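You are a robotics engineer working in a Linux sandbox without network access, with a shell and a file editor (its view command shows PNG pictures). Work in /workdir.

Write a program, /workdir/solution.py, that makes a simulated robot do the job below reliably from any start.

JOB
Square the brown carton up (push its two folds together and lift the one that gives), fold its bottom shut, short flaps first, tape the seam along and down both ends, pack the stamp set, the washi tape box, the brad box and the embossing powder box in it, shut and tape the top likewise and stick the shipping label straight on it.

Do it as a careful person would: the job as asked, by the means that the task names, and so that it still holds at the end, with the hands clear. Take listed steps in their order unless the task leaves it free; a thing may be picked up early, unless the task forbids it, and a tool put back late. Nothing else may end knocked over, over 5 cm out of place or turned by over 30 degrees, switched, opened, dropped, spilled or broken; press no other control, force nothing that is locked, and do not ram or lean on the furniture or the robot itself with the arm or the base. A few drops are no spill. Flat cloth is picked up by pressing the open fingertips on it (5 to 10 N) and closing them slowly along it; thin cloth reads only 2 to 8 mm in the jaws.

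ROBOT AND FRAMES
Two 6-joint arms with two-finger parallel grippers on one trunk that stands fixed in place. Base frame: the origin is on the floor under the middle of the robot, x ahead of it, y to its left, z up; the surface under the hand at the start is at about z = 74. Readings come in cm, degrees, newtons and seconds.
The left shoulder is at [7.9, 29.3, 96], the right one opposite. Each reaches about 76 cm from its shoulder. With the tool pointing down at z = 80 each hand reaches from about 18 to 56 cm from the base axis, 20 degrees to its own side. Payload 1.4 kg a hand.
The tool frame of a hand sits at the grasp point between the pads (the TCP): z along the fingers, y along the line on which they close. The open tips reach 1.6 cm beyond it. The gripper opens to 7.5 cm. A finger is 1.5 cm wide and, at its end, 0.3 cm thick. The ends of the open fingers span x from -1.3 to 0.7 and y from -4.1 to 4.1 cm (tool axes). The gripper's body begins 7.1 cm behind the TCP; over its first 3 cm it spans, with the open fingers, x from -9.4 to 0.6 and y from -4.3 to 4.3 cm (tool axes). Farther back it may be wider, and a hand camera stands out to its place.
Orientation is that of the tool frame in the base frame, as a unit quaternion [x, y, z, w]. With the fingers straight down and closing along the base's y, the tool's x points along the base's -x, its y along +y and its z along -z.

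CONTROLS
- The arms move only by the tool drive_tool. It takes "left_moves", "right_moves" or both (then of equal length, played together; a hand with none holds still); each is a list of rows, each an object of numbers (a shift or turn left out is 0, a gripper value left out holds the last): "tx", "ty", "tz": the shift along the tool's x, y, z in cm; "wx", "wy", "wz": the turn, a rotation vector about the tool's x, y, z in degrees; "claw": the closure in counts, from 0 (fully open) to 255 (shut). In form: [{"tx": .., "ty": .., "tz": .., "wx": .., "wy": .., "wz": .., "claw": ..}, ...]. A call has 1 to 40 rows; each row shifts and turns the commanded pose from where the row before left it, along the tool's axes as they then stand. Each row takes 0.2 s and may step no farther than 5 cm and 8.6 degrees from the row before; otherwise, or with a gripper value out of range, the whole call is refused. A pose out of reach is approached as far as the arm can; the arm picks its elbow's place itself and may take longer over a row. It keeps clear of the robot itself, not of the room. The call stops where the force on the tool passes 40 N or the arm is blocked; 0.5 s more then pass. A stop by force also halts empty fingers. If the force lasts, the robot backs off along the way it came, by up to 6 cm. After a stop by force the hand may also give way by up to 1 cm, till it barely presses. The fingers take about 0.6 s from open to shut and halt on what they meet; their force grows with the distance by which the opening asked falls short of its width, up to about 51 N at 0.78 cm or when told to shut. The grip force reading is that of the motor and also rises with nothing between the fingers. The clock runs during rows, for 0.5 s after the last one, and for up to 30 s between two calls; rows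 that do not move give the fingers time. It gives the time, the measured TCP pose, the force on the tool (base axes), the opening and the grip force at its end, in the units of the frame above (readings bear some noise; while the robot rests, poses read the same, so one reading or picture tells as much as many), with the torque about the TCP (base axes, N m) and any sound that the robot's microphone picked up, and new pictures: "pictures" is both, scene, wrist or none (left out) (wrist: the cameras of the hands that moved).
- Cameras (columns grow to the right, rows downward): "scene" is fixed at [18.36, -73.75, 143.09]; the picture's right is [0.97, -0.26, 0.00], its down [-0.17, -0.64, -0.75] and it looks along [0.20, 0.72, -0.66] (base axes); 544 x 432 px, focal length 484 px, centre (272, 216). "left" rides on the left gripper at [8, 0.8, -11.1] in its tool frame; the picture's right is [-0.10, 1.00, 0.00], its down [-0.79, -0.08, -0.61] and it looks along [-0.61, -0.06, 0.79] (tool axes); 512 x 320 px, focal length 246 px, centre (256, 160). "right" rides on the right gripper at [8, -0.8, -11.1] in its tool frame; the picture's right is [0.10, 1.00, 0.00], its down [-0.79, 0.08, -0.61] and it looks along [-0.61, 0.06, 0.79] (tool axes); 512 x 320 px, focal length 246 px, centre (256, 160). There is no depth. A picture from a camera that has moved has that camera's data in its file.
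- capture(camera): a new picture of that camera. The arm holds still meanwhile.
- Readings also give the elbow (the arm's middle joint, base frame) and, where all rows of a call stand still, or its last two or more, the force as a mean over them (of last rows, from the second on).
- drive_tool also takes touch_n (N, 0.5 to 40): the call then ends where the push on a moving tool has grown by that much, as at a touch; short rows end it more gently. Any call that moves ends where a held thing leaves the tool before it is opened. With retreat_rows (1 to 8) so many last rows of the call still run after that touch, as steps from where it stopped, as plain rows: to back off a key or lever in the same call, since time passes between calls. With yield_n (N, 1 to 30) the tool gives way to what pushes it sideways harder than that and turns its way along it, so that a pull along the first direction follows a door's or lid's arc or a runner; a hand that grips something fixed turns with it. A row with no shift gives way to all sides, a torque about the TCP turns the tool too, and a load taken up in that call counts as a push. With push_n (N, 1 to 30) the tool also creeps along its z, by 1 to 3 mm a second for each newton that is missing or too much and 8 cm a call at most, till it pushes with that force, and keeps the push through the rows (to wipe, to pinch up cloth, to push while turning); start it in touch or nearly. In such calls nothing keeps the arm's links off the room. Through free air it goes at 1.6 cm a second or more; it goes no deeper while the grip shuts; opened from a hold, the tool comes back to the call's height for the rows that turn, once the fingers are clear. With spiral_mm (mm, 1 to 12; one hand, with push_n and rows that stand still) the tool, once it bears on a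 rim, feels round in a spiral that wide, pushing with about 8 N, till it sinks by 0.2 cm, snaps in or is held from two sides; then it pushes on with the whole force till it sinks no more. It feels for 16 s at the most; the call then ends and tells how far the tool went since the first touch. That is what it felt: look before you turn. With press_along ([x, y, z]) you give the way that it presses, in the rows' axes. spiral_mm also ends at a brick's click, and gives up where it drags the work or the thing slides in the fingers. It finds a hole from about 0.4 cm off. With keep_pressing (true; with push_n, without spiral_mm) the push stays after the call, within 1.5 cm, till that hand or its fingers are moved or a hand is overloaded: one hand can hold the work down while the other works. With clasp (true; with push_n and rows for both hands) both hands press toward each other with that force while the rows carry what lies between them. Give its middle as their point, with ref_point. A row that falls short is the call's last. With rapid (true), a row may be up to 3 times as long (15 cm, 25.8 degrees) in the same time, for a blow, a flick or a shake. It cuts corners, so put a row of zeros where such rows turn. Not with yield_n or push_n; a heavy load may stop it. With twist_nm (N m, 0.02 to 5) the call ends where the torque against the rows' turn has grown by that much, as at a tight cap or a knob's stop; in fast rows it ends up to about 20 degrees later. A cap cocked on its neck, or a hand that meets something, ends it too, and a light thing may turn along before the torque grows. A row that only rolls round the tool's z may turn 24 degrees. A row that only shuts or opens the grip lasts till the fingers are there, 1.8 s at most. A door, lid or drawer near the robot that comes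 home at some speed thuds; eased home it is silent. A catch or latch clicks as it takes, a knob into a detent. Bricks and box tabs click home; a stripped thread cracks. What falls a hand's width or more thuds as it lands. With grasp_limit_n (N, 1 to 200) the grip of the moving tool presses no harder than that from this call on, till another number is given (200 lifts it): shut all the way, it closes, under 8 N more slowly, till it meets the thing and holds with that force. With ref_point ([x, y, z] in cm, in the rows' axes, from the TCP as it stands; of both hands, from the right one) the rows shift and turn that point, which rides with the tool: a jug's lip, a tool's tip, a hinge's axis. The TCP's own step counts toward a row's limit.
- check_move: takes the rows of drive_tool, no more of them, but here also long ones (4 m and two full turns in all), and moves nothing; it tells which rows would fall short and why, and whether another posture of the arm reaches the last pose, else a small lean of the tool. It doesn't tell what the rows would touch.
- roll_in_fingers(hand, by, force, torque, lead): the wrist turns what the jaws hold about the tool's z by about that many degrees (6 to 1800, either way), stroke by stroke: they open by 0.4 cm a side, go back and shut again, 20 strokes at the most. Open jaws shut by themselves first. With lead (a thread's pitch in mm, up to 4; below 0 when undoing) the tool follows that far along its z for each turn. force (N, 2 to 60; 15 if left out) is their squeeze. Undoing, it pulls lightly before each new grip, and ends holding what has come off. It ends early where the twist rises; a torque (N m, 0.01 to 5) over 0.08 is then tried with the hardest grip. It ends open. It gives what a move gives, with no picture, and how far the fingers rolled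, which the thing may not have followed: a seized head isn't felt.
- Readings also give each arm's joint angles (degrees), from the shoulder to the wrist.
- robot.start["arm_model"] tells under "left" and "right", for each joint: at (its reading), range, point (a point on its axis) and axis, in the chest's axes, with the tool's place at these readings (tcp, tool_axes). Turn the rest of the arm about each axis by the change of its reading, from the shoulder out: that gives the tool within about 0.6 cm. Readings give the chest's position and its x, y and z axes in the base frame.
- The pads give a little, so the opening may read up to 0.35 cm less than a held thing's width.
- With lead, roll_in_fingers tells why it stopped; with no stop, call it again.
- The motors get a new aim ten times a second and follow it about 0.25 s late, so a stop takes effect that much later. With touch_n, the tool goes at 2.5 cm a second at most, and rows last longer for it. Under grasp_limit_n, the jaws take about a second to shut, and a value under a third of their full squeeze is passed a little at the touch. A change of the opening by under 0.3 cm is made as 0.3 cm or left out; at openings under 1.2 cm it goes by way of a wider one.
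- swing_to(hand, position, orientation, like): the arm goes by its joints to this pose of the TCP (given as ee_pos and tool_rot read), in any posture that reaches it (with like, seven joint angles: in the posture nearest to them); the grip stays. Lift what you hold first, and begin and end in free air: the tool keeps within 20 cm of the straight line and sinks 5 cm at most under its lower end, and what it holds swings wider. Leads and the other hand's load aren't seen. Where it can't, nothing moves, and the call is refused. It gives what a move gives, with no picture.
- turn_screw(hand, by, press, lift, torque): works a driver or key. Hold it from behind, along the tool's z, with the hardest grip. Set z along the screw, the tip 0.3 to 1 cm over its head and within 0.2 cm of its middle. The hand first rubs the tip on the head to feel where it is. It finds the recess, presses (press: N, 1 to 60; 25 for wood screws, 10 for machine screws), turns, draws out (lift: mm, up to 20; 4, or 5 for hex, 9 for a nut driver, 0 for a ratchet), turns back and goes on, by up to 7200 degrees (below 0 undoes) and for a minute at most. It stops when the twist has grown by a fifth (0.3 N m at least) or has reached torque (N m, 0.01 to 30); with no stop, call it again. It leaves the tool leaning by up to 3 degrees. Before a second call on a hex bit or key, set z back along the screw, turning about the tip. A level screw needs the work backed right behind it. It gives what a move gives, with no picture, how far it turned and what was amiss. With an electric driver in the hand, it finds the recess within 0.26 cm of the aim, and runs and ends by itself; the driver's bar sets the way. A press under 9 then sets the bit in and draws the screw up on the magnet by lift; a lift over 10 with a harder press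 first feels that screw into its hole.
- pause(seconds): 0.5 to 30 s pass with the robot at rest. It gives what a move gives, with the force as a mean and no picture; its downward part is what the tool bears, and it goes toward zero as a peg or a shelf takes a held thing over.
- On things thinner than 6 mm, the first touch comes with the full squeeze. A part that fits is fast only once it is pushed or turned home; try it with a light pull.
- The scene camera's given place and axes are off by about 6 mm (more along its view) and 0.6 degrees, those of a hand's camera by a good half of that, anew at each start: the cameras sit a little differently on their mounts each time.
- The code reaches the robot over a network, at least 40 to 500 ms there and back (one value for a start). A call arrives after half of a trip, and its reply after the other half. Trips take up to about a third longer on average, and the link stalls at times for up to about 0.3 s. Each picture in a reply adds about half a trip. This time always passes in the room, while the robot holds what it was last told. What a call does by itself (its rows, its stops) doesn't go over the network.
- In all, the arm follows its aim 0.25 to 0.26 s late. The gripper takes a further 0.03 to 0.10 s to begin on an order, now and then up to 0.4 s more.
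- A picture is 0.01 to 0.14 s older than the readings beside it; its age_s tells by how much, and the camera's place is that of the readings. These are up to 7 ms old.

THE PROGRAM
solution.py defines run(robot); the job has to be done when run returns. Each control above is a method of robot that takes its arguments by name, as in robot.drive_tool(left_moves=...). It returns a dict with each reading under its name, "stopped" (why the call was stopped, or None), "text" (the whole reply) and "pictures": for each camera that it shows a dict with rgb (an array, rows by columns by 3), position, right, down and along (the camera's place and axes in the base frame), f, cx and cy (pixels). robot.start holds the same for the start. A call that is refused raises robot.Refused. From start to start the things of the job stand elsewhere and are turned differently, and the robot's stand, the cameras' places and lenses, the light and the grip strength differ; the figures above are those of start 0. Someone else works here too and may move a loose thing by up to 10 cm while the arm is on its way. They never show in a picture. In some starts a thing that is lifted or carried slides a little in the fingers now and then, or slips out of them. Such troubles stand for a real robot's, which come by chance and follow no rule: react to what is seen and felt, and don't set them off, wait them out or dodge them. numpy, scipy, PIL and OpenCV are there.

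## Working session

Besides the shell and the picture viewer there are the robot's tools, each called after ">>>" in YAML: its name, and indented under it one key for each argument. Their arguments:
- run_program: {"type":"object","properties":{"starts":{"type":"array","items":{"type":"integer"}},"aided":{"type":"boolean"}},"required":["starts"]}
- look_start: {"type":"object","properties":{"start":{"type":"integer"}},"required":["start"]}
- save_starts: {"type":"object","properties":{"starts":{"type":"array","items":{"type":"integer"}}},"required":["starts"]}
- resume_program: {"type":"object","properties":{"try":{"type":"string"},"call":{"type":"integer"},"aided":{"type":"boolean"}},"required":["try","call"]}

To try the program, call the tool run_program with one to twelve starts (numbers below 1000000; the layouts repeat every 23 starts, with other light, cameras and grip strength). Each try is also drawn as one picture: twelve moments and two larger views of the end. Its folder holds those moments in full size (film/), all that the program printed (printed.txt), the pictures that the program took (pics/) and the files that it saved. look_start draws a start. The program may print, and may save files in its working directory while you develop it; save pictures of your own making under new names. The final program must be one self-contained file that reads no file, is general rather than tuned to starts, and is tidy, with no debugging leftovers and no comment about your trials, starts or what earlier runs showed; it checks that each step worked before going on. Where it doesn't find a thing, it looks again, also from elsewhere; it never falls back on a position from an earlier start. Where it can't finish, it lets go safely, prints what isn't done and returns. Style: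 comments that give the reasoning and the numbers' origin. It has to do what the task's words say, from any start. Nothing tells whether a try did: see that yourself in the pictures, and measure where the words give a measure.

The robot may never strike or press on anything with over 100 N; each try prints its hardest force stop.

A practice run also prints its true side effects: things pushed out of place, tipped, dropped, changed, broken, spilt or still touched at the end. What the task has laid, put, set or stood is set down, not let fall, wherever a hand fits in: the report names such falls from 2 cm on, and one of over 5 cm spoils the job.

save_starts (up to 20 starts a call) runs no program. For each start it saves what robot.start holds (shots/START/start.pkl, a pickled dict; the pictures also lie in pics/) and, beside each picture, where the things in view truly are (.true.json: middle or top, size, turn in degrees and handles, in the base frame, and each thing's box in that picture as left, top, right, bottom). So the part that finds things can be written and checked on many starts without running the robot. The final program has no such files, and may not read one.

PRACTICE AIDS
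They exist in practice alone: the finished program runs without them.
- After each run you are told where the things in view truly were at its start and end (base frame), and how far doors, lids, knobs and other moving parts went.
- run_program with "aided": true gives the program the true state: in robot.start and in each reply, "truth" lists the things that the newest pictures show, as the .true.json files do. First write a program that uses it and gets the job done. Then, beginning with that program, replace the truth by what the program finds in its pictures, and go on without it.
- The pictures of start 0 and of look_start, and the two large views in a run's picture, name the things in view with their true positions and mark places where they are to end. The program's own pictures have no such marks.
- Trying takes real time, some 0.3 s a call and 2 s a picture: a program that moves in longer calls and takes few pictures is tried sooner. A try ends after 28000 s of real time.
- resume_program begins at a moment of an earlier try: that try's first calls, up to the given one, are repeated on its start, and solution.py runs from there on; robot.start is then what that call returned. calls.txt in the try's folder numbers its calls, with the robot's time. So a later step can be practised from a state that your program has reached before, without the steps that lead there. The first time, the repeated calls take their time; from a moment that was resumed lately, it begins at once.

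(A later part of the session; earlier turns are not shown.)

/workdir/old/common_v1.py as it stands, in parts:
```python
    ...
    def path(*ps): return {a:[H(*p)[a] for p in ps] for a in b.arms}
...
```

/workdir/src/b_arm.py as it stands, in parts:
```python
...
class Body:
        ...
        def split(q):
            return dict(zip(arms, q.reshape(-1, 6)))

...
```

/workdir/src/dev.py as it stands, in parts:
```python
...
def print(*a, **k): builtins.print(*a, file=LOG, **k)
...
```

```bash
cd /workdir; cmp solution.py bak/final_144.py && echo same; cat /tmp/dry.txt | cut -c1-40; cat /tmp/v1.py; python /tmp/v1.py 144 87 88 89 91 92 93 94 95 96 97 98; ls v/
```

```text
same
0 ok 41s calls 531 rows 4579 pics 153 | 
1 ok 40s calls 516 rows 4532 pics 152 | 
2 ok 40s calls 508 rows 4539 pics 153 | 
3 ok 39s calls 522 rows 4549 pics 151 | 
4 ok 29s calls 521 rows 4621 pics 148 | 
5 ok 34s calls 546 rows 4803 pics 164 | 
6 ok 32s calls 510 rows 4527 pics 148 | 
7 ok 32s calls 507 rows 4523 pics 147 | 
8 ok 33s calls 541 rows 4746 pics 164 | 
9 ok 33s calls 530 rows 4696 pics 158 | 
10 ok 34s calls 513 rows 4503 pics 145 |
11 ok 31s calls 527 rows 4782 pics 159 |
12 ok 27s calls 483 rows 4295 pics 147 |
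13 ok 37s calls 522 rows 4695 pics 149 |
14 ok 35s calls 519 rows 4772 pics 153 |
15 ok 34s calls 521 rows 4616 pics 146 |
16 ok 34s calls 522 rows 4638 pics 150 |
17 ok 39s calls 522 rows 4767 pics 146 |
18 ok 28s calls 484 rows 4429 pics 147 |
19 ok 29s calls 510 rows 4567 pics 158 |
20 ok 39s calls 514 rows 4587 pics 145 |
21 ok 44s calls 502 rows 4590 pics 140 |
22 ok 83s calls 527 rows 4656 pics 147 |
# last picture per run in which all four box colours lie close together; and the end film frame
import sys,glob,cv2,json,os,numpy as np
exec(''.join(open(f).read() for f in sorted(glob.glob('/workdir/src/[a-e]_*.py'))))
run=sys.argv[1]; ims=[]
for s in sys.argv[2:]:
    d=f'/workdir/runs/{run}_start{s}/pics/'
    F=sorted(glob.glob(d+'*t.png'),key=lambda f:int(os.path.basename(f).split('_')[0]))
    got=None
    for f in F[::-1]:
        pic=json.load(open(f[:-3]+'json')); pic['rgb']=cv2.imread(f)[...,::-1]
        o=SceneCamera(); o.tints=[WOOD]*3001; v=View(pic,o,[])
        B=[v.blobs(c) for c in list(COLOURS)[:4]]
        if all(B):
            e=max(B[3],key=area).mean(0)
            if all(any(area(b)>150 and norm(b.mean(0)-e)<110 for b in bs) for bs in B): got=f,e; break
    if not got: print(s,'none'); ims.append(np.zeros((240,300,3),'u1')); continue
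    u,w=got[1].astype(int); i=np.pad(cv2.imread(got[0]),((120,120),(150,150),(0,0)))[w:w+240,u:u+300].copy()
    cv2.putText(i,'%s %s'%(s,os.path.basename(got[0])),(3,14),0,.5,(0,255,255),1); ims.append(i)
while len(ims)%4: ims.append(0*ims[0])
cv2.imwrite('/workdir/v/b.png',np.vstack([np.hstack(ims[k:k+4]) for k in range(0,len(ims),4)]))
a.png
b.png
c.png
m.png
maps.png
```

```bash
cd /workdir; ls runs/144_start90 runs/144_start90/film; cat runs/144_start90/printed.txt; ls runs/144_start90/pics | grep png | wc -l; cat tools/fp.py
```

```text
runs/144_start90:
calls.txt
film
film.png
pics
printed.txt
solution.py

runs/144_start90/film:
00_0s.png
01_614s.png
02_1086s.png
03_1472s.png
04_1705s.png
05_1864s.png
06_2056s.png
07_2173s.png
08_2292s.png
09_2407s.png
10_2497s.png
11_2611s.png
Trying again: cannot see the tape gun
Trying again: missed the stamp set
Trying again: the brad box does not go down
Trying again: the brad box does not go down
Trying again: the brad box does not go down
Trying again: the brad box does not go down
Trying again: the brad box does not go down
Trying again: the brad box does not go down
Trying again: the brad box does not go down
Trying again: the brad box does not go down
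Trying again: the brad box does not go down
Giving up: the brad box does not go down
Not done: pack the brad box; pack the embossing powder box; slide the boxes together; fold the top shut; tape the top; stick the label on; put the tape gun back
341
# fp.py run:start cols scale a-b[:lrs] ...  (pictures from pics/ by number)
import sys,glob,cv2,numpy as np,os
r=sys.argv[1].split(':'); d=f'/workdir/runs/{int(r[0]):03d}_start{r[1]}/pics/'
F=sorted(glob.glob(d+'*.png'),key=lambda f:int(os.path.basename(f).split('_')[0]))
if len(sys.argv)==2: print(' '.join(os.path.basename(f).replace('_','')[:-4].replace('cene','').replace('eft','').replace('ight','') for f in F)); sys.exit()
cols=int(sys.argv[2]); s=float(sys.argv[3]); ims=[]
for a in sys.argv[4:]:
    n,*c=a.split(':'); lo,hi=(n.split('-')*2)[:2]
    for f in F:
        k,cam=os.path.basename(f)[:-4].split('_')[:2]
        if int(lo)<=int(k)<=int(hi) and (not c or cam[0] in c[0]):
            i=cv2.imread(f); i=cv2.resize(i,None,fx=s,fy=s,interpolation=cv2.INTER_CUBIC if s>1 else cv2.INTER_AREA).copy()
            cv2.putText(i,'%s %s'%(k,cam),(3,12),0,.42,(0,255,255),1); ims.append(i)
h=max(i.shape[0] for i in ims); w=max(i.shape[1] for i in ims); M=np.zeros(((len(ims)+cols-1)//cols*h,cols*w,3),'u1')
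for k,i in enumerate(ims): r,c=divmod(k,cols); M[r*h:r*h+i.shape[0],c*w:c*w+i.shape[1]]=i
cv2.imwrite('/workdir/v/a.png',M)
```

View /workdir/v/b.png

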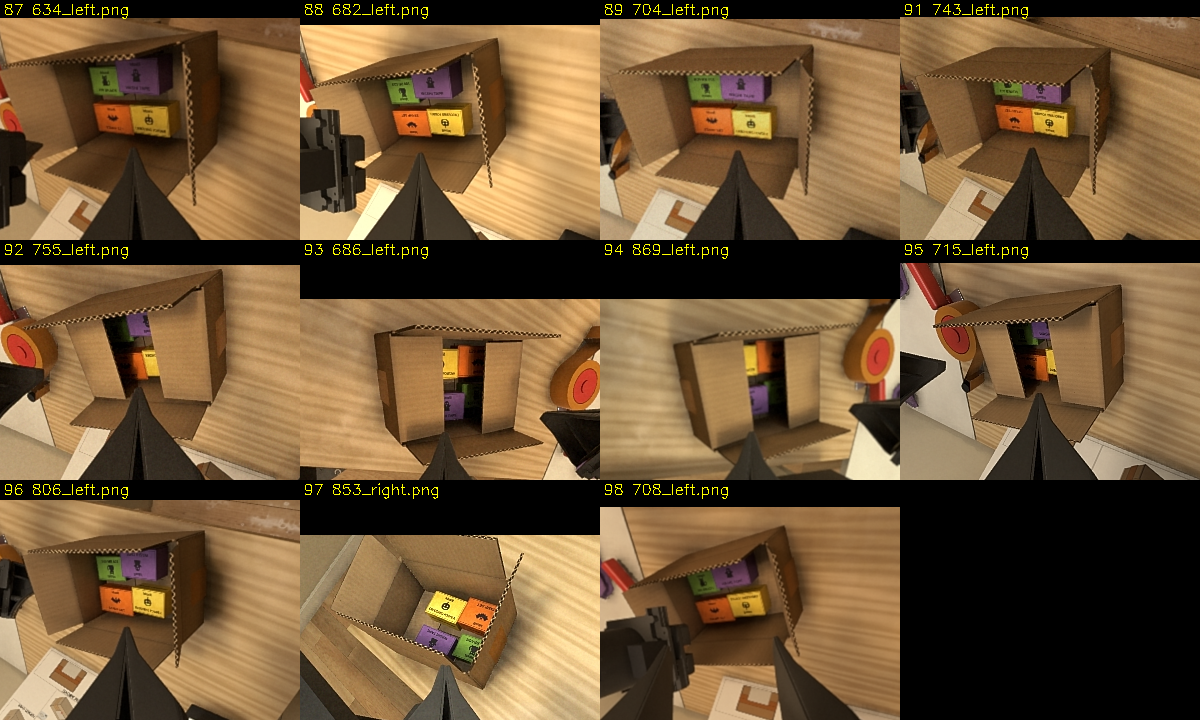

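```bash
cd /workdir; python - <<'E'
import glob,cv2,numpy as np,os
ims=[]
for s in [87,88,89,91,92,93,94,95,96,97,98]:
    F=sorted(glob.glob(f'runs/144_start{s}/film/*.png'))
    i=cv2.imread(F[-1]); print(s,F[-1],i.shape)
    i=cv2.resize(i,None,fx=400/i.shape[1],fy=400/i.shape[1],interpolation=cv2.INTER_AREA); cv2.putText(i,str(s),(3,14),0,.5,(0,255,255),1); ims.append(i)
while len(ims)%4: ims.append(0*ims[0])
cv2.imwrite('v/c.png',np.vstack([np.hstack(ims[k:k+4]) for k in range(0,len(ims),4)]))
E
python tools/fp.py 144:90; python tools/fp.py 144:87 | tail -c 200
```

```text
87 runs/144_start87/film/11_1750s.png (400, 640, 3)
88 runs/144_start88/film/11_1780s.png (400, 640, 3)
89 runs/144_start89/film/11_1759s.png (400, 640, 3)
91 runs/144_start91/film/11_1934s.png (400, 640, 3)
92 runs/144_start92/film/11_1752s.png (400, 640, 3)
93 runs/144_start93/film/11_1818s.png (400, 640, 3)
94 runs/144_start94/film/11_2341s.png (400, 640, 3)
95 runs/144_start95/film/11_2021s.png (400, 640, 3)
96 runs/144_start96/film/11_2692s.png (400, 640, 3)
97 runs/144_start97/film/11_2015s.png (400, 640, 3)
98 runs/144_start98/film/11_2000s.png (400, 640, 3)
000s 000l 000r 002s 005l 009l 014r 018r 023l 030s 034l 037l 039l 042l 044l 046l 049l 052l 054l 057l 059l 062l 066r 068r 071r 073r 076r 078r 081r 083r 085r 088r 091r 093r 098l 100r 101s 105r 106s 108r 119r 120s 122s 123l 124r 147l 149r 150s 154s 155l 156r 168l 170r 171s 175s 176l 177r 189l 191r 192s 195s 196l 197r 208l 210r 211s 214s 215l 216r 262l 264r 265s 267s 268l 269r 279l 281r 282s 285s 286l 287r 296l 298r 299s 302s 303l 304r 344l 347r 348s 350l 352r 353s 356s 357l 358r 366l 368r 369s 371l 373r 374s 377r 378s 380r 393l 395l 396s 398l 399s 401l 402s 404s 405l 406r 440l 442r 444l 446r 447s 450s 451l 452r 461l 463r 464s 467s 468l 469r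 479l 481r 482s 484l 486r 487s 490s 491l 492r 503l 505r 506s 508s 509l 510r 518l 520r 521s 523l 525r 526s 529l 530s 533l 549l 550s 553r 567l 569r 570s 572l 574r 575s 578l 579s 582r 595r 596s 598r 599s 609r 612l 613s 616l 633l 634s 637r 650r 651s 661r 664l 665s 668l 686l 687s 690r 703r 704s 706r 707s 737l 739r 740s 741r 743r 745r 747r 750l 751s 754r 766r 767s 801l 803r 804s 806l 808r 809s 810r 812r 814r 816r 819l 820s 823r 836r 837s 839r 840s 870l 872r 873s 875l 877r 878s 879r 881r 883r 885r 888l 889s 892r 905r 906s 908r 909s 940l 942r 943s 945l 947r 948s 950l 952r 953s 954r 956r 958r 960r 963l 964s 967r 980r 981s 983r 984s 1015l 1017r 1018s 1020l 1022r 1023s 1024r 1026r 1028r 1030r 1033l 1034s 1037l 1056l 1057s 1060r 1073r 1074s 1076r 1077s 1108l 1110r 1111s 1113l 1115r 1116s 1117r 1119r 1121r 1123r 1126l 1127s 1130r 1143r 1144s 1146r 1147s 1180l 1182r 1183s 1184r 1186r 1188r 1190r 1193l 1194s 1197r 1210r 1211s 1243l 1245r 1246s 1248l 1250r 1251s 1252r 1254r 1256r 1258r 1261l 1262s 1265r 1278r 1279s 1281r 1282s 1315l 1317r 1318s 1320l 1322r 1323s 1325l 1327r 1328s 1329r 1331r 1333r 1335r 1338l 1339s 1342r 1355r 1356s 1358r 1359s
748l 750r 751s 754s 755l 756r 765l 767r 768s 771r 772s 774r 787l 789l 790s 792s 793l 794r 829l 831r 833l 835r 836s 839l 840s 842l 851r 853s 854l 855r 872r 873s 875r 878r 879s 881r 895r 896s 899r 900s
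```

```bash
cd /workdir; python - <<'E'
import glob,cv2,numpy as np,os
ims=[]
for s in [87,88,89,91,92,93,94,95,96,97,98]:
    F=sorted(glob.glob(f'runs/144_start{s}/pics/*_scene.png'),key=lambda f:int(os.path.basename(f).split('_')[0]))
    i=cv2.imread(F[-1])[90:330,170:470]
    i=cv2.resize(i,None,fx=1.33,fy=1.33,interpolation=cv2.INTER_CUBIC); cv2.putText(i,'%d %s'%(s,os.path.basename(F[-1])),(3,14),0,.5,(0,255,255),1); ims.append(i)
while len(ims)%4: ims.append(0*ims[0])
cv2.imwrite('v/m.png',np.vstack([np.hstack(ims[k:k+4]) for k in range(0,len(ims),4)]))
E
```

```text
(no output)
```

View /workdir/v/m.png

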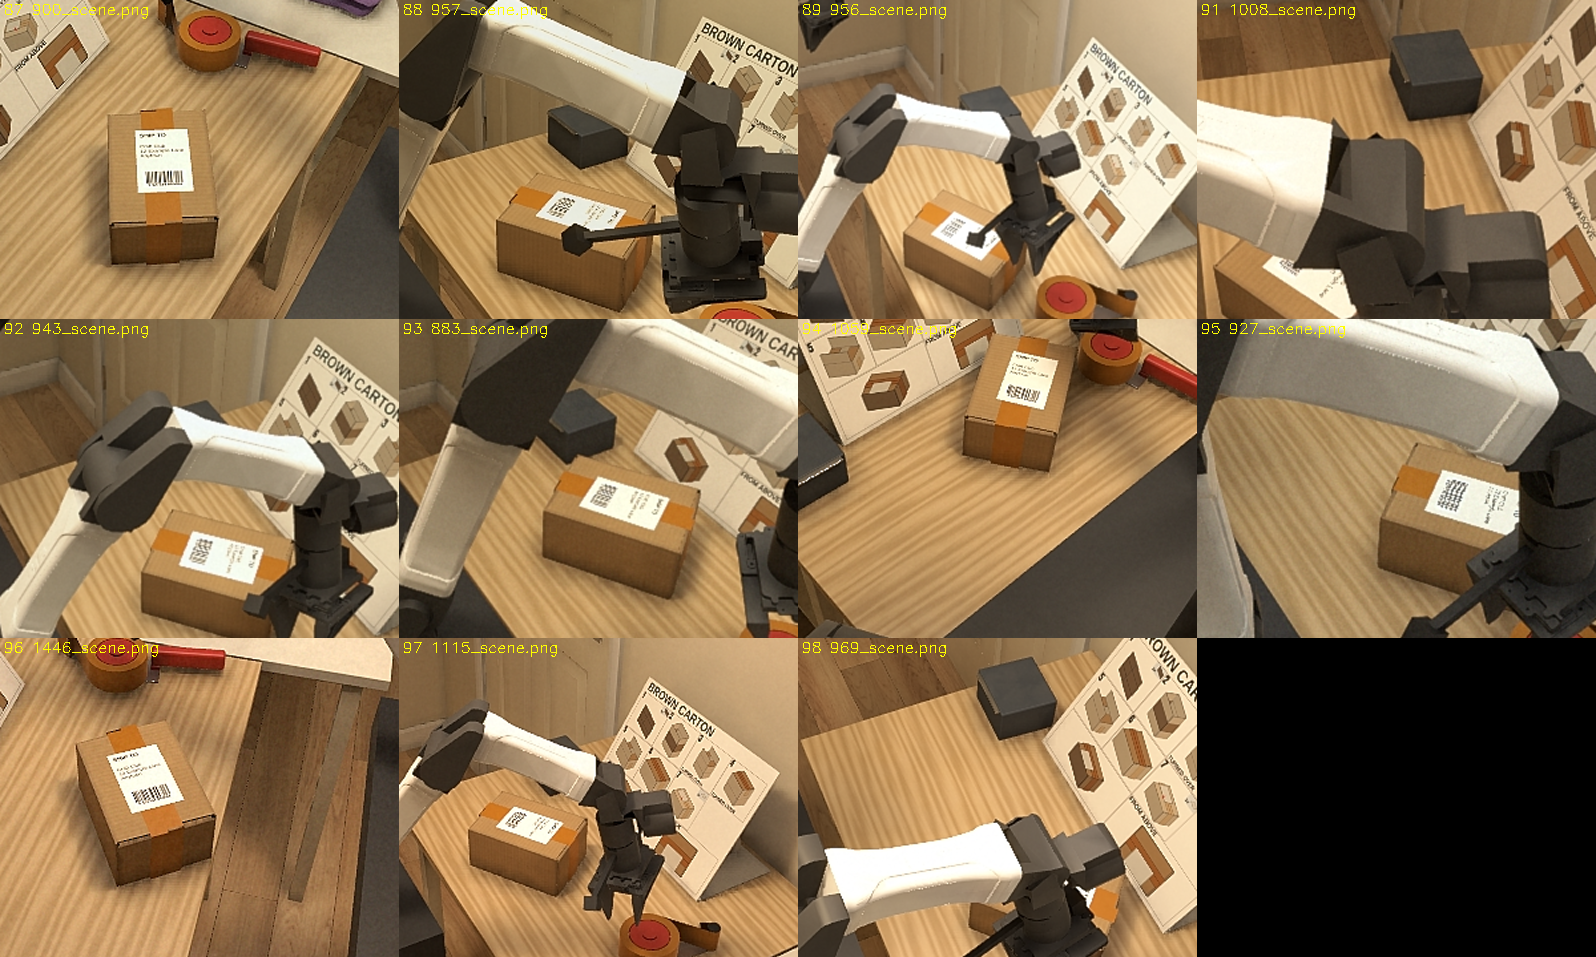

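View /workdir/v/c.png

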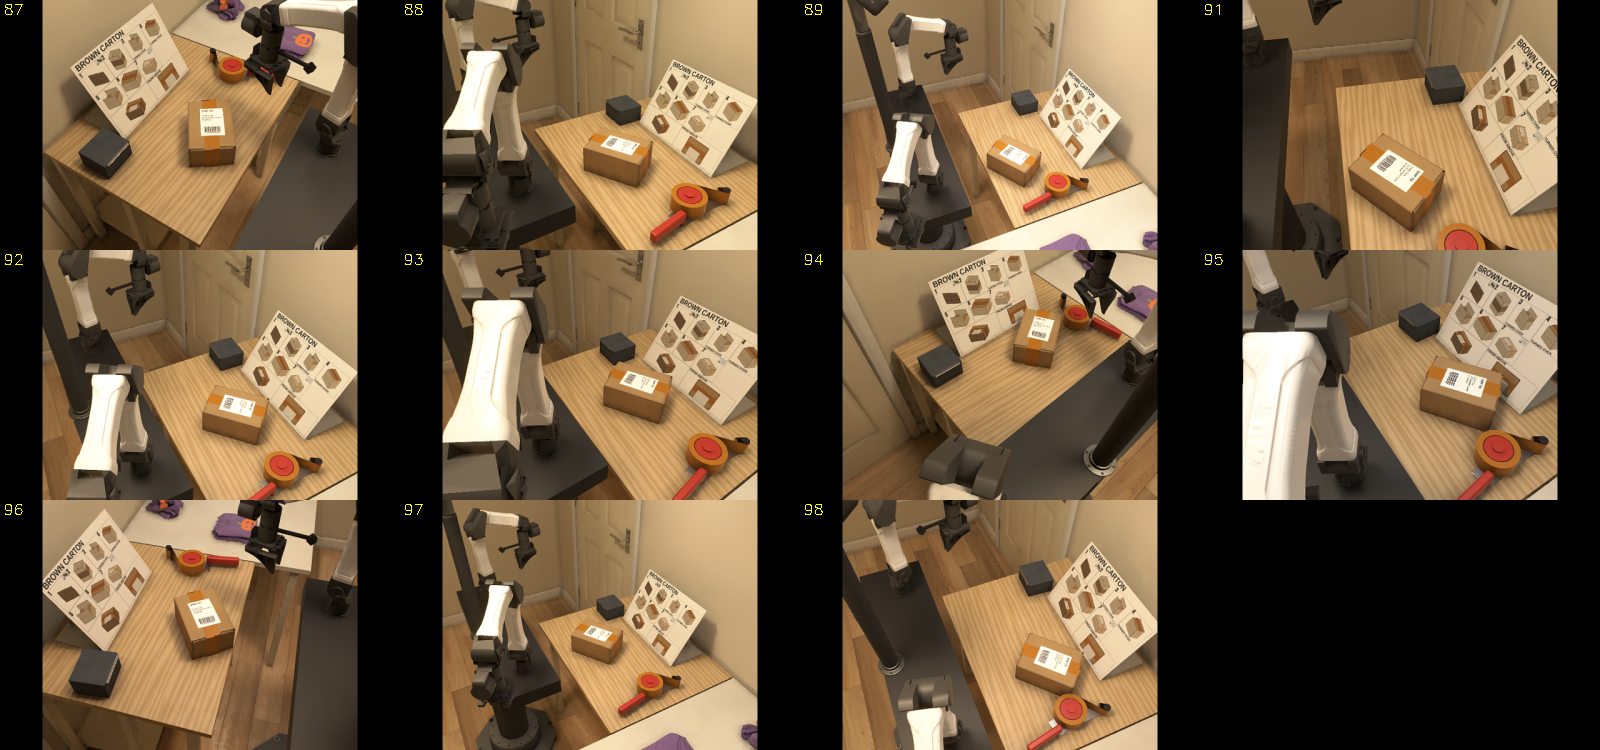

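```bash
cd /workdir; cat src/h_pack.py; python tools/fp.py 144:90 4 0.75 741-747:r 750:l 754:r 766:r 767:s 801:l 803:r 804:s 808:r
```

```text
# --------------------------------------------------------------------- packing

# For each box: its place in the carton with the hand's lean to the robot, and the grip (pitch, and how far off its
# middle). These leave the most room between the hand, the walls and the boxes before it, and keep the wrist's motor
# off the far long flap. The low boxes go under one short flap and the other end stays empty, so both can bend deep.
SLOTS = dict(zip(GOODS, (((3.2, -5.6, 18), (10, 2)), ((-2.6, 2.8, -8), (-6, -2)),
                         ((-2.4, -6.3, 0), (12, 1.6)), ((3.3, 2.8, 15), (-3, -2.1)))))
SQUEEZE = 30  # N on a box: enough to straighten it in the jaws, while the full 51 N or more can crack it
DROOP = 10  # degrees by which the label hangs below the fingers' line


class PackWork(TapeWork):
    def __init__(self, robot):
        super().__init__(robot)
        self.lifted = []  # the boxes that have been held over the carton
        self.label_stage = "on the feeder"

    @staticmethod
    def box_aim(thing, p, R, way):
        """The fingers 1.9 cm deep on the box's long sides; the jaws straighten a box that lies askew in them."""
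        pitch, along, turned = way
        I = R @ Rz(turned)
        return Aim(p + R @ V(along * np.sign(cos(turned)), 0, thing.height - 0.3), I @ Ry(pitch) @ DOWN, O)

    def rate_grip(self, arm, thing, place, way):
        aim = self.box_aim(thing, *thing.on_table(place), way)
        return self.rate(arm, [aim, backed(aim, 3), backed(aim, 10), aim.moved(7 * Z)], self.obstacles(thing)[1:], (), 6.8)

    def slot_aims(self, carton, thing):
        """From above the flaps down to the floor."""
        (x, y, tilt), grip = SLOTS[thing.name]
        _, width, height = thing.solids[0][1]
        z = CARD - HEIGHT / 2 + height / 2 * cos(tilt) + width / 2 * abs(sin(tilt))
        return [self.box_aim(thing, carton.p + carton.R @ V(x * across, y * along, z + up), carton.R @ Ry(-lean) @ Rz(90), (*grip, 0))
                for across, along, up, lean in ((0.1, 0.7, 17.5, 22), (0.2, 0.85, 11, 4 + tilt / 3), (1, 1, 5, tilt), (1, 1, 0, tilt))]

    def rate_packing(self, carton):
        """Best where the right hand reaches in and a hand's width is left between the carton and the boxes."""
        goods = [self.things[name] for name in GOODS]
        aims = [aim for thing in goods for aim in self.slot_aims(carton, thing)]
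        waiting = [box for thing in goods if thing.p is not None for box in thing.boxes()]
        return min(self.rate(self.right, aims, self.obstacles(self.carton)[1:], (), 5),
                   max(clearance(carton.balls(), waiting) / 4 - 0.5, 0.1))

    def pick(self, arm, thing, way):
        self.seize(arm, thing, lambda place: self.box_aim(thing, *thing.on_table(place), way), 7.3, thing.solids[0][1][1], SQUEEZE)
        p, R = arm.aim.pose()
        balls = thing.boxes()[0].balls()
        arm.cargo, arm.release = np.c_[(balls[:, :3] - p) @ R, balls[:, 3]], None
        self.put_back = functools.partial(self.set_down, arm, thing, arm.aim, thing.place())
        self.move({arm: arm.aim.moved(7 * Z)})

    def set_down(self, arm, thing, aim, place):
        if arm.width > 1.5:
            self.go({arm: aim.moved(7 * Z)}, but=[thing])
            self.move({arm: aim.moved(1.5 * Z)})
            self.settle(arm)
            self.move({arm: aim.moved(-0.3 * Z)}, step=0.6)
            thing.p, thing.R = thing.on_table(place)
        self.let_go(arm, 6.5)

    def plan_direct(self, thing, place):
        ways = [(*SLOTS[thing.name][1], turned) for turned in (0, 180)]
        return best(ways, lambda way: self.rate_grip(self.right, thing, place, way), 3)

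    def grips(self, thing, place):
        """The good ways for either hand to take a box, each with its rating."""
        arms = [arm for arm in self.arms if norm((place - shoulder(arm.sign))[:2]) < 68]
        grips = [(arm, (-pitch, 0, turned + skew)) for skew in (0, 15, -15, 28, -28) for pitch in (0, 15, 30, -15, 45, -30)
                 for turned in (0, 180) for arm in arms]
        for arm, way in grips:
            rating = self.rate_grip(arm, thing, place, way) - abs(wrap(way[2], 180)) / 25
            if rating > -0.3:
                yield arm, way, rating

    def relay(self, thing):
        """Set a box down where the right hand can take it the way it has to go in; False if there is no way to."""
        start, boxes = thing.place(), self.obstacles(thing)[1:] + STAND
        grips = sorted(self.grips(thing, start), key=lambda g: -min(g[2], 2.5))[:8]
        spots = [V(x, y, TABLE + 2) for x in np.arange(self.near_edge + 5, 58, 2.5) for y in np.arange(-44, start[1] + 12, 2.5)]
        spots = [p for p in spots if grips and clearance(V(*p, 6)[None], boxes) > 0]
        spots.sort(key=lambda p: norm(p[:2] - start[:2]))
        goals = [place for p in spots for place in (V(*p[:2], yaw) for yaw in range(-90, 90, 30))
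                 if self.plan_direct(thing, place)[1] > 2]

        def rate(option):
            (arm, way, rating), goal, turned = option
            return min(rating + 1, self.rate_grip(arm, thing, goal, (way[0], 0, turned)))

        option, rating = best(itertools.product(grips, goals, (0, 180)), rate, 2.2)
        self.note("relay", thing, start, len(goals), len(grips), option and (option[0][0].side, option[0][1:], option[1:]), rating)
        if rating < 0:
            return False
        (arm, way, _), goal, turned = option
        self.park(self.other(arm))
        self.pick(arm, thing, way)
        self.set_down(arm, thing, self.box_aim(thing, *thing.on_table(goal), (way[0], 0, turned)), goal)
        return True

    @staticmethod
    def pull_aim(arm, thing, shift, way, share, up=0.0, force=0.0):
        """The back of the shut fingertips on a box's top, near its trailing edge so that it does not tip."""
        pitch, swing, roll = way
        room = np.array(thing.solids[0][1][:2]) / 2 - 1.2
        p = thing.p + thing.height * Z - unit(shift) * (room / (np.abs(unit(shift) @ thing.R)[:2] + 1e-6)).min()
        out = Rz(math.degrees(math.atan2(*(thing.p - shoulder(arm.sign))[1::-1])) + swing)
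        return Aim(p + share * shift + up * Z, out @ Ry(-pitch) @ Rz(roll) @ DOWN, TIP,
                   force * (0.5 * min(share, 1) * unit(shift) - Z))

    def rate_spot(self, thing, place):
        """By the best grip there; a place that is only nearer to the middle of the hands' reach is worth a little, too."""
        nearer = (norm(thing.p[:2] - (35, -5)) - norm(place[:2] - (35, -5))) / 20
        return max(nearer, best(self.grips(thing, place), lambda grip: grip[2], 2.5)[1])

    def make_room(self):
        """Slide the box that is nearest to the carton farther off."""
        balls = self.carton.balls()

        def gap(thing, place):
            return clearance(balls, [Box(*thing.on_table(place), thing.solids[0][1])])

        goods = [self.things[name] for name in GOODS if self.things[name].p is not None]
        if goods:
            thing = min(goods, key=lambda thing: gap(thing, thing.place()))
            self.watch(thing, self.left)
            self.pull(thing, lambda place: min(self.rate_spot(thing, place), (gap(thing, place) - gap(thing, thing.place())) / 3))

    def pull(self, thing, worth):
        """Slide a box under a fingertip to a place that is worth more."""
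        start, boxes = thing.place(), self.obstacles(thing)[1:]
        corners = np.c_[thing.boxes()[0].corners(), np.zeros(8)]
        gap = min(1, clearance(corners, boxes) - 0.2)

        def hand(option):
            shift, arm, way = option
            return self.rate(arm, [self.pull_aim(arm, thing, shift, way, *key) for key in ((0, 0, 4), (1, 0, 4), (0, 6), (1, 6))], boxes)

        def plan(shift):
            goal = start + shift
            if goal[0] < self.near_edge + 5 or min(clearance(corners + k * V(*shift, 0), boxes) for k in (0.3, 0.6, 1)) < gap:
                return None, -9
            ways = itertools.product([shift], self.arms, itertools.product((25, 40, 55, 65), (0, 30, -30), (90, -90)))
            option, rating = best(ways, hand, 2.5)
            return option, min(rating, worth(goal)) if rating > 0 else rating

        shifts = [Rz(angle) @ V(far, 0, 0) for far in (6, 10, 14) for angle in (180, 150, 210, 120, 240, 90, 270, 60, 300, 30, 330, 0)]
        option, rating = best(map(plan, shifts), lambda plan: plan[1], 2.2)[0]
        self.note("pull", thing, start, option and (option[0], option[1].side, option[2]), rating)
        if rating < 0:
            raise Trouble("the %s is out of reach" % thing.name)
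        shift, arm, way = option

        def aim(*key):
            return self.pull_aim(arm, thing, shift, way, *key)

        self.park(self.other(arm))
        self.go({arm: aim(0, 6)}, {arm: 0})
        self.confirm(thing, arm)
        self.move({arm: aim(0, 1)})
        self.settle(arm)
        top = self.land({arm: aim(0)})[arm]
        self.move({arm: [aim(0, top, 4), aim(0.2, top, 4), aim(1, top, 4), aim(1, top)]}, step=0.7)
        self.move({arm: aim(1, 6)})
        thing.p = thing.p + shift

    def fetch(self, thing):
        """Get a box into the right hand."""
        for _ in range(6):
            self.watch(thing, min(self.arms, key=lambda a: norm(shoulder(a.sign) - thing.p)))
            way, rating = self.plan_direct(thing, thing.place())
            if rating > 0.8:
                self.park(self.left)
                return self.pick(self.right, thing, way)
            if not self.relay(thing):
                self.pull(thing, functools.partial(self.rate_spot, thing))
        raise Trouble("the right hand cannot take the " + thing.name)

    def lower(self, thing):
        """Set the box on the carton's floor; if it lands on a neighbour or a flap, try a little beside."""
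        arm = self.right
        self.go({arm: self.slot_aims(self.carton, thing)[0]}, but=[thing])
        self.watch_carton(arm, views=self.look(arm))
        carton = self.carton
        above, entry, hover, floor = aims = self.slot_aims(carton, thing)
        if self.rate(arm, aims, self.obstacles(carton, thing)[1:], (), 5) < -0.5:
            raise Trouble("the carton is not where it was")
        self.lifted.append(thing)
        self.move({arm: above})
        self.settle(arm)
        self.move({arm: entry}, step=1.2)
        for aside in np.sign(SLOTS[thing.name][0][0]) * V(0, 0.6, -0.6, 1.1):
            self.move({arm: hover.moved(aside * carton.R[:, 0])}, step=1.2)
            self.settle(arm, within=0.3)
            self.move({arm: floor.moved(aside * carton.R[:, 0])}, step=0.8)
            self.note("slot", thing, carton.R.T @ (arm.point() - arm.aim.p))
            if arm.point()[2] < floor.p[2] + 1.6:
                break
        else:
            self.move({arm: [hover, entry, above]}, step=1.5)
            raise Trouble("the %s does not go down" % thing.name)
        if thing.name == [*GOODS][-1]:  # the last one has come down clear of the first, and is slid up to it
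            down, along = arm.aim, carton.R[:, 1]
            self.move({arm: [down.moved(0.3 * Z), down.moved(0.3 * Z - 2.2 * along), down.moved(-1.6 * along)]}, step=0.5)
            self.note("slid", carton.R.T @ (arm.point() - arm.aim.p))
        arm.cargo, self.put_back, arm.release = NOTHING, None, arm.width + 1.1
        self.grip({arm: arm.release})
        arm.release = None
        self.move({arm: [arm.aim.moved(2.5 * Z), hover, entry, above]}, step=1.5)

    def top_inside(self, thing, view):
        """Where the box's top shows through the opening: points 0.25 cm apart, in the carton's frame."""
        carton, z = self.carton, CARD + 2 * thing.height - HEIGHT / 2
        grid = np.array(list(itertools.product(np.arange(-6.5, 6.6, 0.25), np.arange(-9.5, 9.6, 0.25), [z])))
        points = carton.p + grid @ carton.R.T
        shown = (view.shows(thing.name, points) & ~carton.hides(view.eye[0], points, -1)).reshape(53, 77).astype(np.uint8)
        for operation, size in ((cv2.MORPH_OPEN, 2), (cv2.MORPH_CLOSE, 3), (cv2.MORPH_OPEN, 5)):  # dark card is speckled
            shown = cv2.morphologyEx(shown, operation, np.ones((size, size)))
        return grid[shown.ravel() > 0]

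    def in_carton(self, thing):
        """Whether a third of the box's top (10 square cm) shows, from where the hand is or from somewhere else."""
        for attempt in range(4):
            for view in self.peer(self.right, self.carton.corners(), 28, 42, lean=0.25) if attempt else self.look(self.right):
                self.note("inside", thing, len(self.top_inside(thing, view)) / 16)
                if len(self.top_inside(thing, view)) / 16 > 10:
                    return True
        return False

    def pack(self, thing):
        self.know_carton()
        if thing not in self.lifted or not self.in_carton(thing):
            self.bring(self.rate_packing, (15, 5, 25), V(40, -20), 0)
            self.fetch(thing)
            self.lower(thing)
            if not self.in_carton(thing):
                raise Trouble("the %s is not in the carton" % thing.name)
        thing.p = None

    @staticmethod
    def shove_aim(carton, thing, x, y, up=0.0):
        """The fingers' straight edges on a box's left end, leaning so that the slanted ones clear the wall."""
        z, tilt = CARD + 2 * thing.height - HEIGHT / 2 - 0.9 + up, 0.6 * SLOTS[thing.name][0][2]
        return Aim(carton.p + carton.R @ V(x, y, z), carton.R @ Ry(-tilt) @ Rz(90) @ Ry(-3 - 4.3 * y) @ DOWN, V(0.7, 0, 1.6))

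    def close_up(self):
        """Shove the tall boxes up to the low ones, so that the left short flap can pass them."""
        self.know_carton()
        arm, carton, goods = self.right, self.carton, [self.things[name] for name in GOODS]
        for tall, low in ((goods[1], goods[2]), (goods[3], goods[0])):
            above = self.slot_aims(carton, tall)[0].moved(-2 * carton.R[:, 1])
            home = GOODS[tall.name][0] + GOODS[low.name][0] - LENGTH / 2
            self.go({arm: above}, {arm: 0})
            self.check_carton()
            # Each time the fingers come down farther behind the box and are sent farther on: the soft arm lags by 1 cm.
            for beyond, past in ((0.7, 0.4), (1.1, 1), (1.5, 1.6), (1.1, 1.6)):
                top, x, end = self.top_inside(tall, self.look(arm)[0]), SLOTS[tall.name][0][0], 6.4
                if len(top) > 30:
                    least, most = np.quantile(top, (0.03, 0.97), axis=0)
                    x, end = np.clip((least[0] + most[0]) / 2, -3.4, 3.4), most[1] + 0.2
                self.note("end", tall, x, end, len(top))
                if end < home + 0.6:
                    break
                aim, start = functools.partial(self.shove_aim, carton, tall, x), min(end + beyond, 7.7)
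                # Two tips, one near each corner, keep the box straight; a single one would spin it.
                self.move({arm: [aim(start - 1, 9), aim(start, 2)]}, step=1.5, claws={arm: 2.7})
                self.settle(arm)
                self.move({arm: aim(start)}, step=0.6)
                self.note("down", carton.R.T @ (arm.point() - arm.aim.p))
                self.move({arm: aim(home - past)}, step=0.5)
                self.note("shoved", carton.R.T @ (arm.point() - arm.aim.p))
                self.move({arm: [aim(home + 1), aim(home + 1.5, 9)]}, step=1.5)
                self.move({arm: above}, claws={arm: 0})
                self.settle(arm)
        self.watched = []

    # ------------------------------------------------------------------ labelling

    @staticmethod
    def label_aim(p, R, x, z, pitch):
        """The fingers one above the other, pointing along the label."""
        return Aim(p + R @ V(x, 0, z), R @ Ry(-pitch) @ Rz(-90) @ DOWN, O)

    def laying_aims(self, carton):
        """The label hangs from the fingers, so its far end lands first and the hand backs away as it sinks."""
        top, R = carton.p + (HEIGHT / 2 + CARD) * Z, carton.R @ Rz(-90)
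        return [self.label_aim(top, R, x, z, 55) for x, z in ((-2.5, 13), (-2.5, 9), (-3, 7), (-4, 5), (-5, 3), (-5.5, 1.6))]

    @staticmethod
    def dab_aim(carton, x, y, up=0.0, force=0.0):
        return Aim(carton.p + carton.R @ V(x, y, HEIGHT / 2 + CARD + up), carton.R @ Ry(-28) @ Rx(10) @ DOWN, TIP, -force * Z)

    def rate_labelling(self, carton):
        boxes, aims = self.obstacles(self.carton), self.laying_aims(carton)
        return min(self.rate(self.left, aims[::5] + [aims[-1].moved(4 * carton.R[:, 1])], boxes),
                   self.rate(self.right, [self.dab_aim(carton, *key) for key in ((0, -12, 6), (2.5, 4.5), (-2.5, -4.5))], boxes))

    def peel_label(self):
        """Pinch the edge that stands off the feeder, and draw the label off its backing."""
        left, label = self.left, self.label
        self.watch(label, left)

        def pinch(back, up=0.0):
            R = label.R if label.R[0, 0] > 0 else label.R @ Rz(180)
            return self.label_aim(label.p, R, -5.7 - back, 0.4 + up, 62)

        self.go({left: pinch(7, 3.5)}, {left: 3})
        self.verify("label", label.p, self.look(left)[0].shows("white", label.p + (CUBE * (9, 6, 0)) @ label.R.T).mean() >= 0.5)
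        self.move({left: pinch(3, 0.6)})
        self.settle(left)
        self.move({left: pinch(0)}, step=0.8)
        self.settle(left)
        self.grip({left: 0}, grasp_limit_n=FULL_GRIP)
        self.label_stage = "in the hand"
        self.move({left: [pinch(3, 1.5), pinch(8, 5), pinch(12, 12)]}, step=0.8)
        self.note("peeled", left.width)
        left.cargo = np.array([(0, 0, z, 4) for z in (4, 8)], float)

    def find_label(self, pose, spread):
        """How far the label is off where it should be, by the right hand's camera; pose(offsets) gives its place."""
        label, (p, R), views = self.label, pose(O), []
        for _ in range(3):
            views += self.peer(self.right, p + label.parts[0][1] @ R.T, 22, 38, unit(-R[:, 2] - Z), 0.3)
            x = O
            for within in (5, 2):
                sights = sights_of(label, views, within, pose(x))
                x = fit_pose(sights, pose, x, spread)
            self.note("label", x, agreement(sights, *pose(x)), len(views))
            if agreement(sights, *pose(x)) > 0.33:
                return x
        return None

    def lay_label(self):
        """It sticks to the lower finger too, so the right hand pins it while the left one lets go."""
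        left, right, carton = self.left, self.right, self.carton
        aims = self.laying_aims(carton)
        self.go({left: aims[0].moved(3 * Z)}, pace=0.6)
        p, R = left.pose()

        def hanging(x):
            axes = R @ frame(Y, Z) @ Rz(x[0]) @ Ry(DROOP + x[2])
            return p + R @ V(x[1], 0, 1) + 4.8 * axes[:, 0], axes

        off = self.find_label(hanging, V(15, 1.5, 15))
        if off is None and self.update(self.label, self.peer(right, self.label.p[None], 24, 55) + self.look(self.scene), [4]):
            self.label_stage, left.cargo = "on the feeder", NOTHING
            raise Trouble("the label has not come off")
        if off is not None and abs(off[0]) > 9:  # it has turned in the fingers; its droop alone can look like 5 degrees
            aims = [Aim(aim.p + aim.R[:, 2], aim.R @ Ry(-off[0]), V(off[1], 0, 1)) for aim in aims]
        self.go({right: self.dab_aim(carton, 0, -14, 6)}, {right: 0})
        self.check_carton()
        left.cargo = NOTHING
        self.move({left: aims[0]})
        self.settle(left)
        self.move({left: aims[1:]}, step=0.7)
        self.label_stage = "laid"
        self.move({right: [self.dab_aim(carton, 0, 0, *key) for key in ((4,), (0,), (0, 10))]}, step=1)
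        self.grip({left: 1.2})
        self.move({left: [aims[-1].moved(4 * carton.R[:, 1]), aims[-1].moved(8 * carton.R[:, 1] + 5 * Z)]}, step=0.8)
        self.move({right: [self.dab_aim(carton, 0, 0), self.dab_aim(carton, 0, 0, 3)]})
        self.park(left)

    def stick_label(self):
        if self.label_stage == "on the feeder":
            self.bring(self.rate_labelling, (25, 15, 35), V(40, -14))
            self.peel_label()
        if not self.watched:
            self.watch_carton(self.right)
        if self.label_stage == "in the hand":
            self.lay_label()
        # Wiping would drag the carton along, so the label is dabbed down.
        self.go({self.right: self.dab_aim(self.carton, 0, 0, 3)}, {self.right: 0})
        for x, y in ((0, 4.3), (2.3, 4.3), (2.3, -4.3), (-2.3, -4.3), (-2.3, 4.3)):
            self.move({self.right: [self.dab_aim(self.carton, x, y, *key) for key in ((3,), (0,), (0, 7), (0,), (3,))]}, step=1.5)
        self.watch_carton(self.right)
        top, R = self.carton.p + (HEIGHT / 2 + CARD) * Z, self.carton.R @ Rz(90)
        off = self.find_label(lambda x: (top + R @ V(x[1], x[2], 0), R @ Rz(x[0])), V(20, 3, 3))
        if off is None or abs(off[0]) > 10:
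            raise Trouble("the label does not lie straight on the carton")
```

View /workdir/v/a.png

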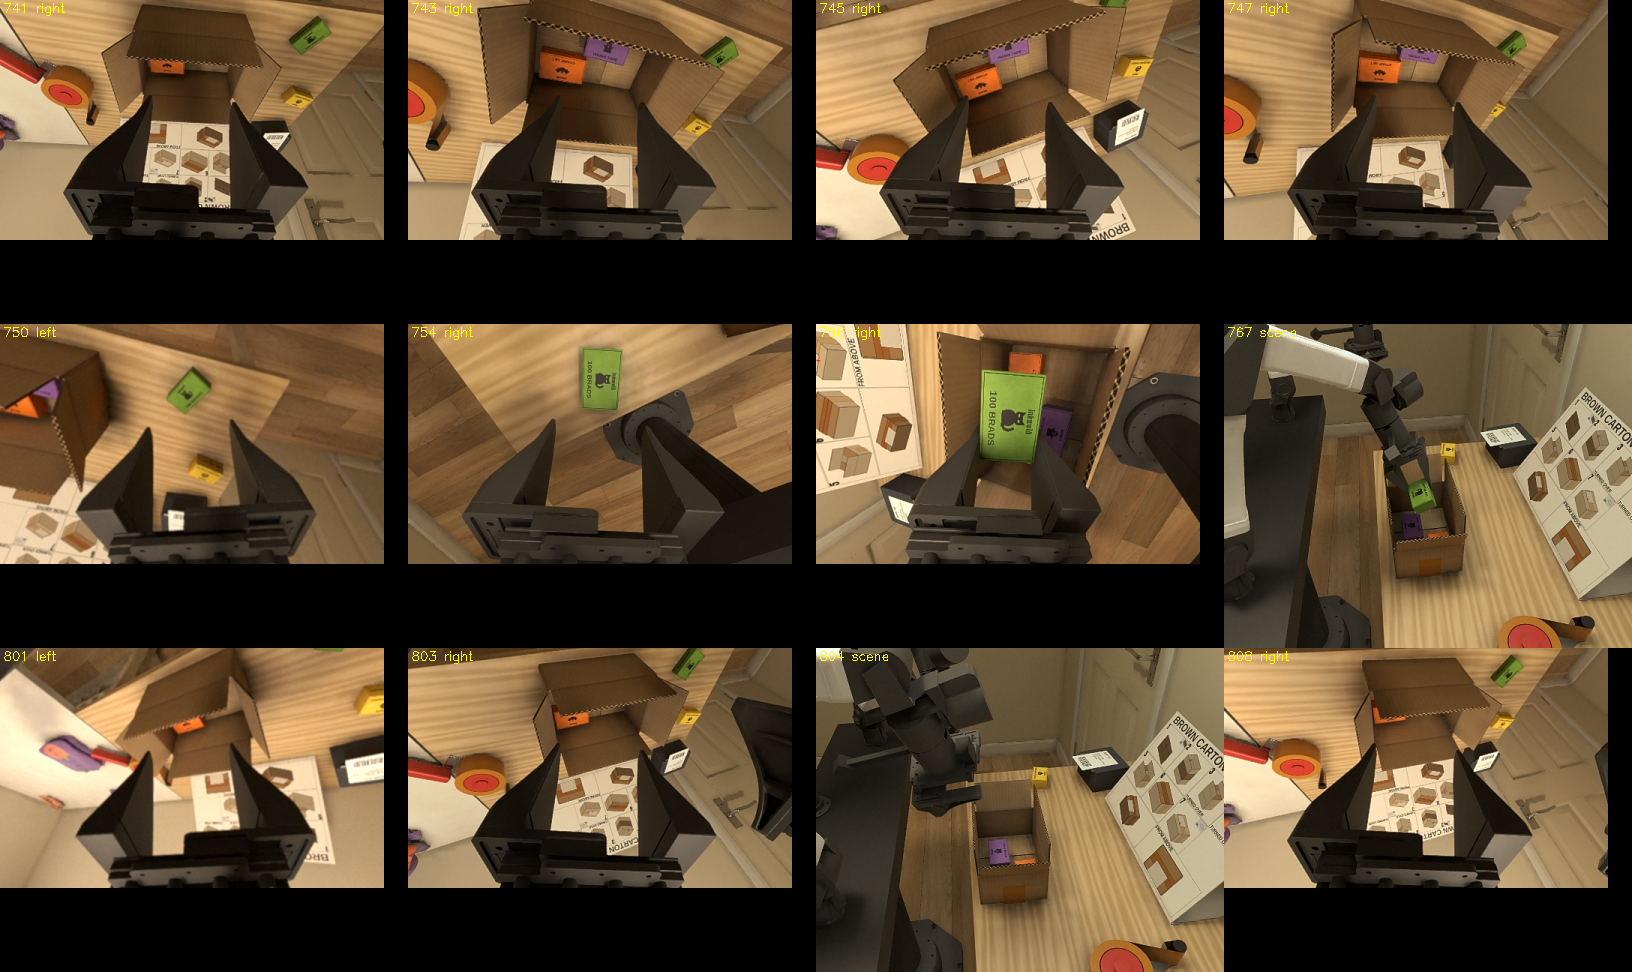

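```bash
cd /workdir; sed -n '630,670p;725,770p' runs/144_start90/calls.txt | cut -c1-220; grep -n "GOODS\b" src/c_things.py; sed -n '/^GOODS/,+3p' src/c_things.py; python tools/fp.py 144:90 4 0.75 616:l 633:l 637:r 650:r 661:r 690:r 703:r 704:s 706:r 707:s 739:r 740:s
```

```text
630 1351.9 s drive_tool
631 1352.8 s drive_tool
632 1353.8 s drive_tool
633 1355.1 s drive_tool
634 1356.0 s drive_tool
635 1357.0 s drive_tool
636 1359.3 s drive_tool
637 1360.8 s drive_tool
638 1362.8 s drive_tool
639 1364.1 s drive_tool
640 1365.0 s drive_tool
641 1366.3 s drive_tool
642 1367.5 s drive_tool
643 1368.8 s drive_tool
644 1370.0 s drive_tool
645 1371.4 s drive_tool
646 1371.6 s capture
647 1371.9 s capture
648 1374.6 s drive_tool
649 1382.7 s drive_tool
650 1382.9 s capture
651 1384.6 s drive_tool
652 1385.5 s drive_tool
653 1386.4 s drive_tool
654 1387.3 s drive_tool
655 1388.7 s drive_tool
656 1389.6 s drive_tool
657 1390.5 s drive_tool
658 1391.4 s drive_tool
659 1392.4 s drive_tool
660 1394.9 s drive_tool
661 1396.4 s drive_tool
662 1400.3 s drive_tool
663 1400.5 s capture
664 1400.9 s capture
665 1407.8 s drive_tool
666 1408.0 s capture
667 1408.3 s capture
668 1415.0 s drive_tool
669 1415.9 s drive_tool
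670 1416.8 s drive_tool
725 1516.2 s drive_tool
726 1516.5 s capture
727 1516.8 s capture
728 1520.4 s drive_tool
729 1521.4 s drive_tool
730 1522.3 s drive_tool
731 1523.2 s drive_tool
732 1525.2 s drive_tool
733 1527.1 s drive_tool
734 1528.0 s drive_tool
735 1528.9 s drive_tool
736 1529.9 s drive_tool
737 1532.0 s drive_tool
738 1533.7 s drive_tool
739 1534.7 s drive_tool
740 1536.8 s drive_tool
741 1538.5 s drive_tool
742 1539.5 s drive_tool
743 1541.6 s drive_tool
744 1543.3 s drive_tool
745 1544.2 s drive_tool
746 1545.2 s drive_tool
747 1547.3 s drive_tool
748 1550.9 s drive_tool
749 1551.9 s drive_tool
750 1555.9 s drive_tool
751 1557.2 s drive_tool
752 1558.2 s drive_tool
753 1559.1 s drive_tool
754 1560.0 s drive_tool
755 1561.4 s drive_tool
756 1562.5 s drive_tool
757 1563.8 s drive_tool
758 1571.7 s drive_tool
759 1572.9 s drive_tool
760 1576.6 s drive_tool
761 1576.8 s capture
762 1579.9 s drive_tool
763 1580.1 s capture
764 1580.4 s capture
765 1585.4 s drive_tool
766 1585.6 s capture
767 1587.0 s drive_tool
768 1587.2 s capture
769 1587.5 s capture
770 1591.8 s capture
6:GOODS = {"stamp set": (7.8, 4.8, 3.0), "washi tape box": (7.2, 4.6, 3.8), "brad box": (6.4, 4.2, 2.4),
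38:    things = [Thing(name, size[2] / 2, [(name, CUBE * size)], [(O, size)]) for name, size in GOODS.items()]
GOODS = {"stamp set": (7.8, 4.8, 3.0), "washi tape box": (7.2, 4.6, 3.8), "brad box": (6.4, 4.2, 2.4),
         "embossing powder box": (6.8, 4.4, 3.4)}
# The tape gun's frame: x from the handle to the roller, y to the blade's side, z along the roll's axle.
ROLL, ROLLER, GUN_HEIGHT = V(3.8, 0.9, 0), V(14.15, -5.05, 0), 2.9
```

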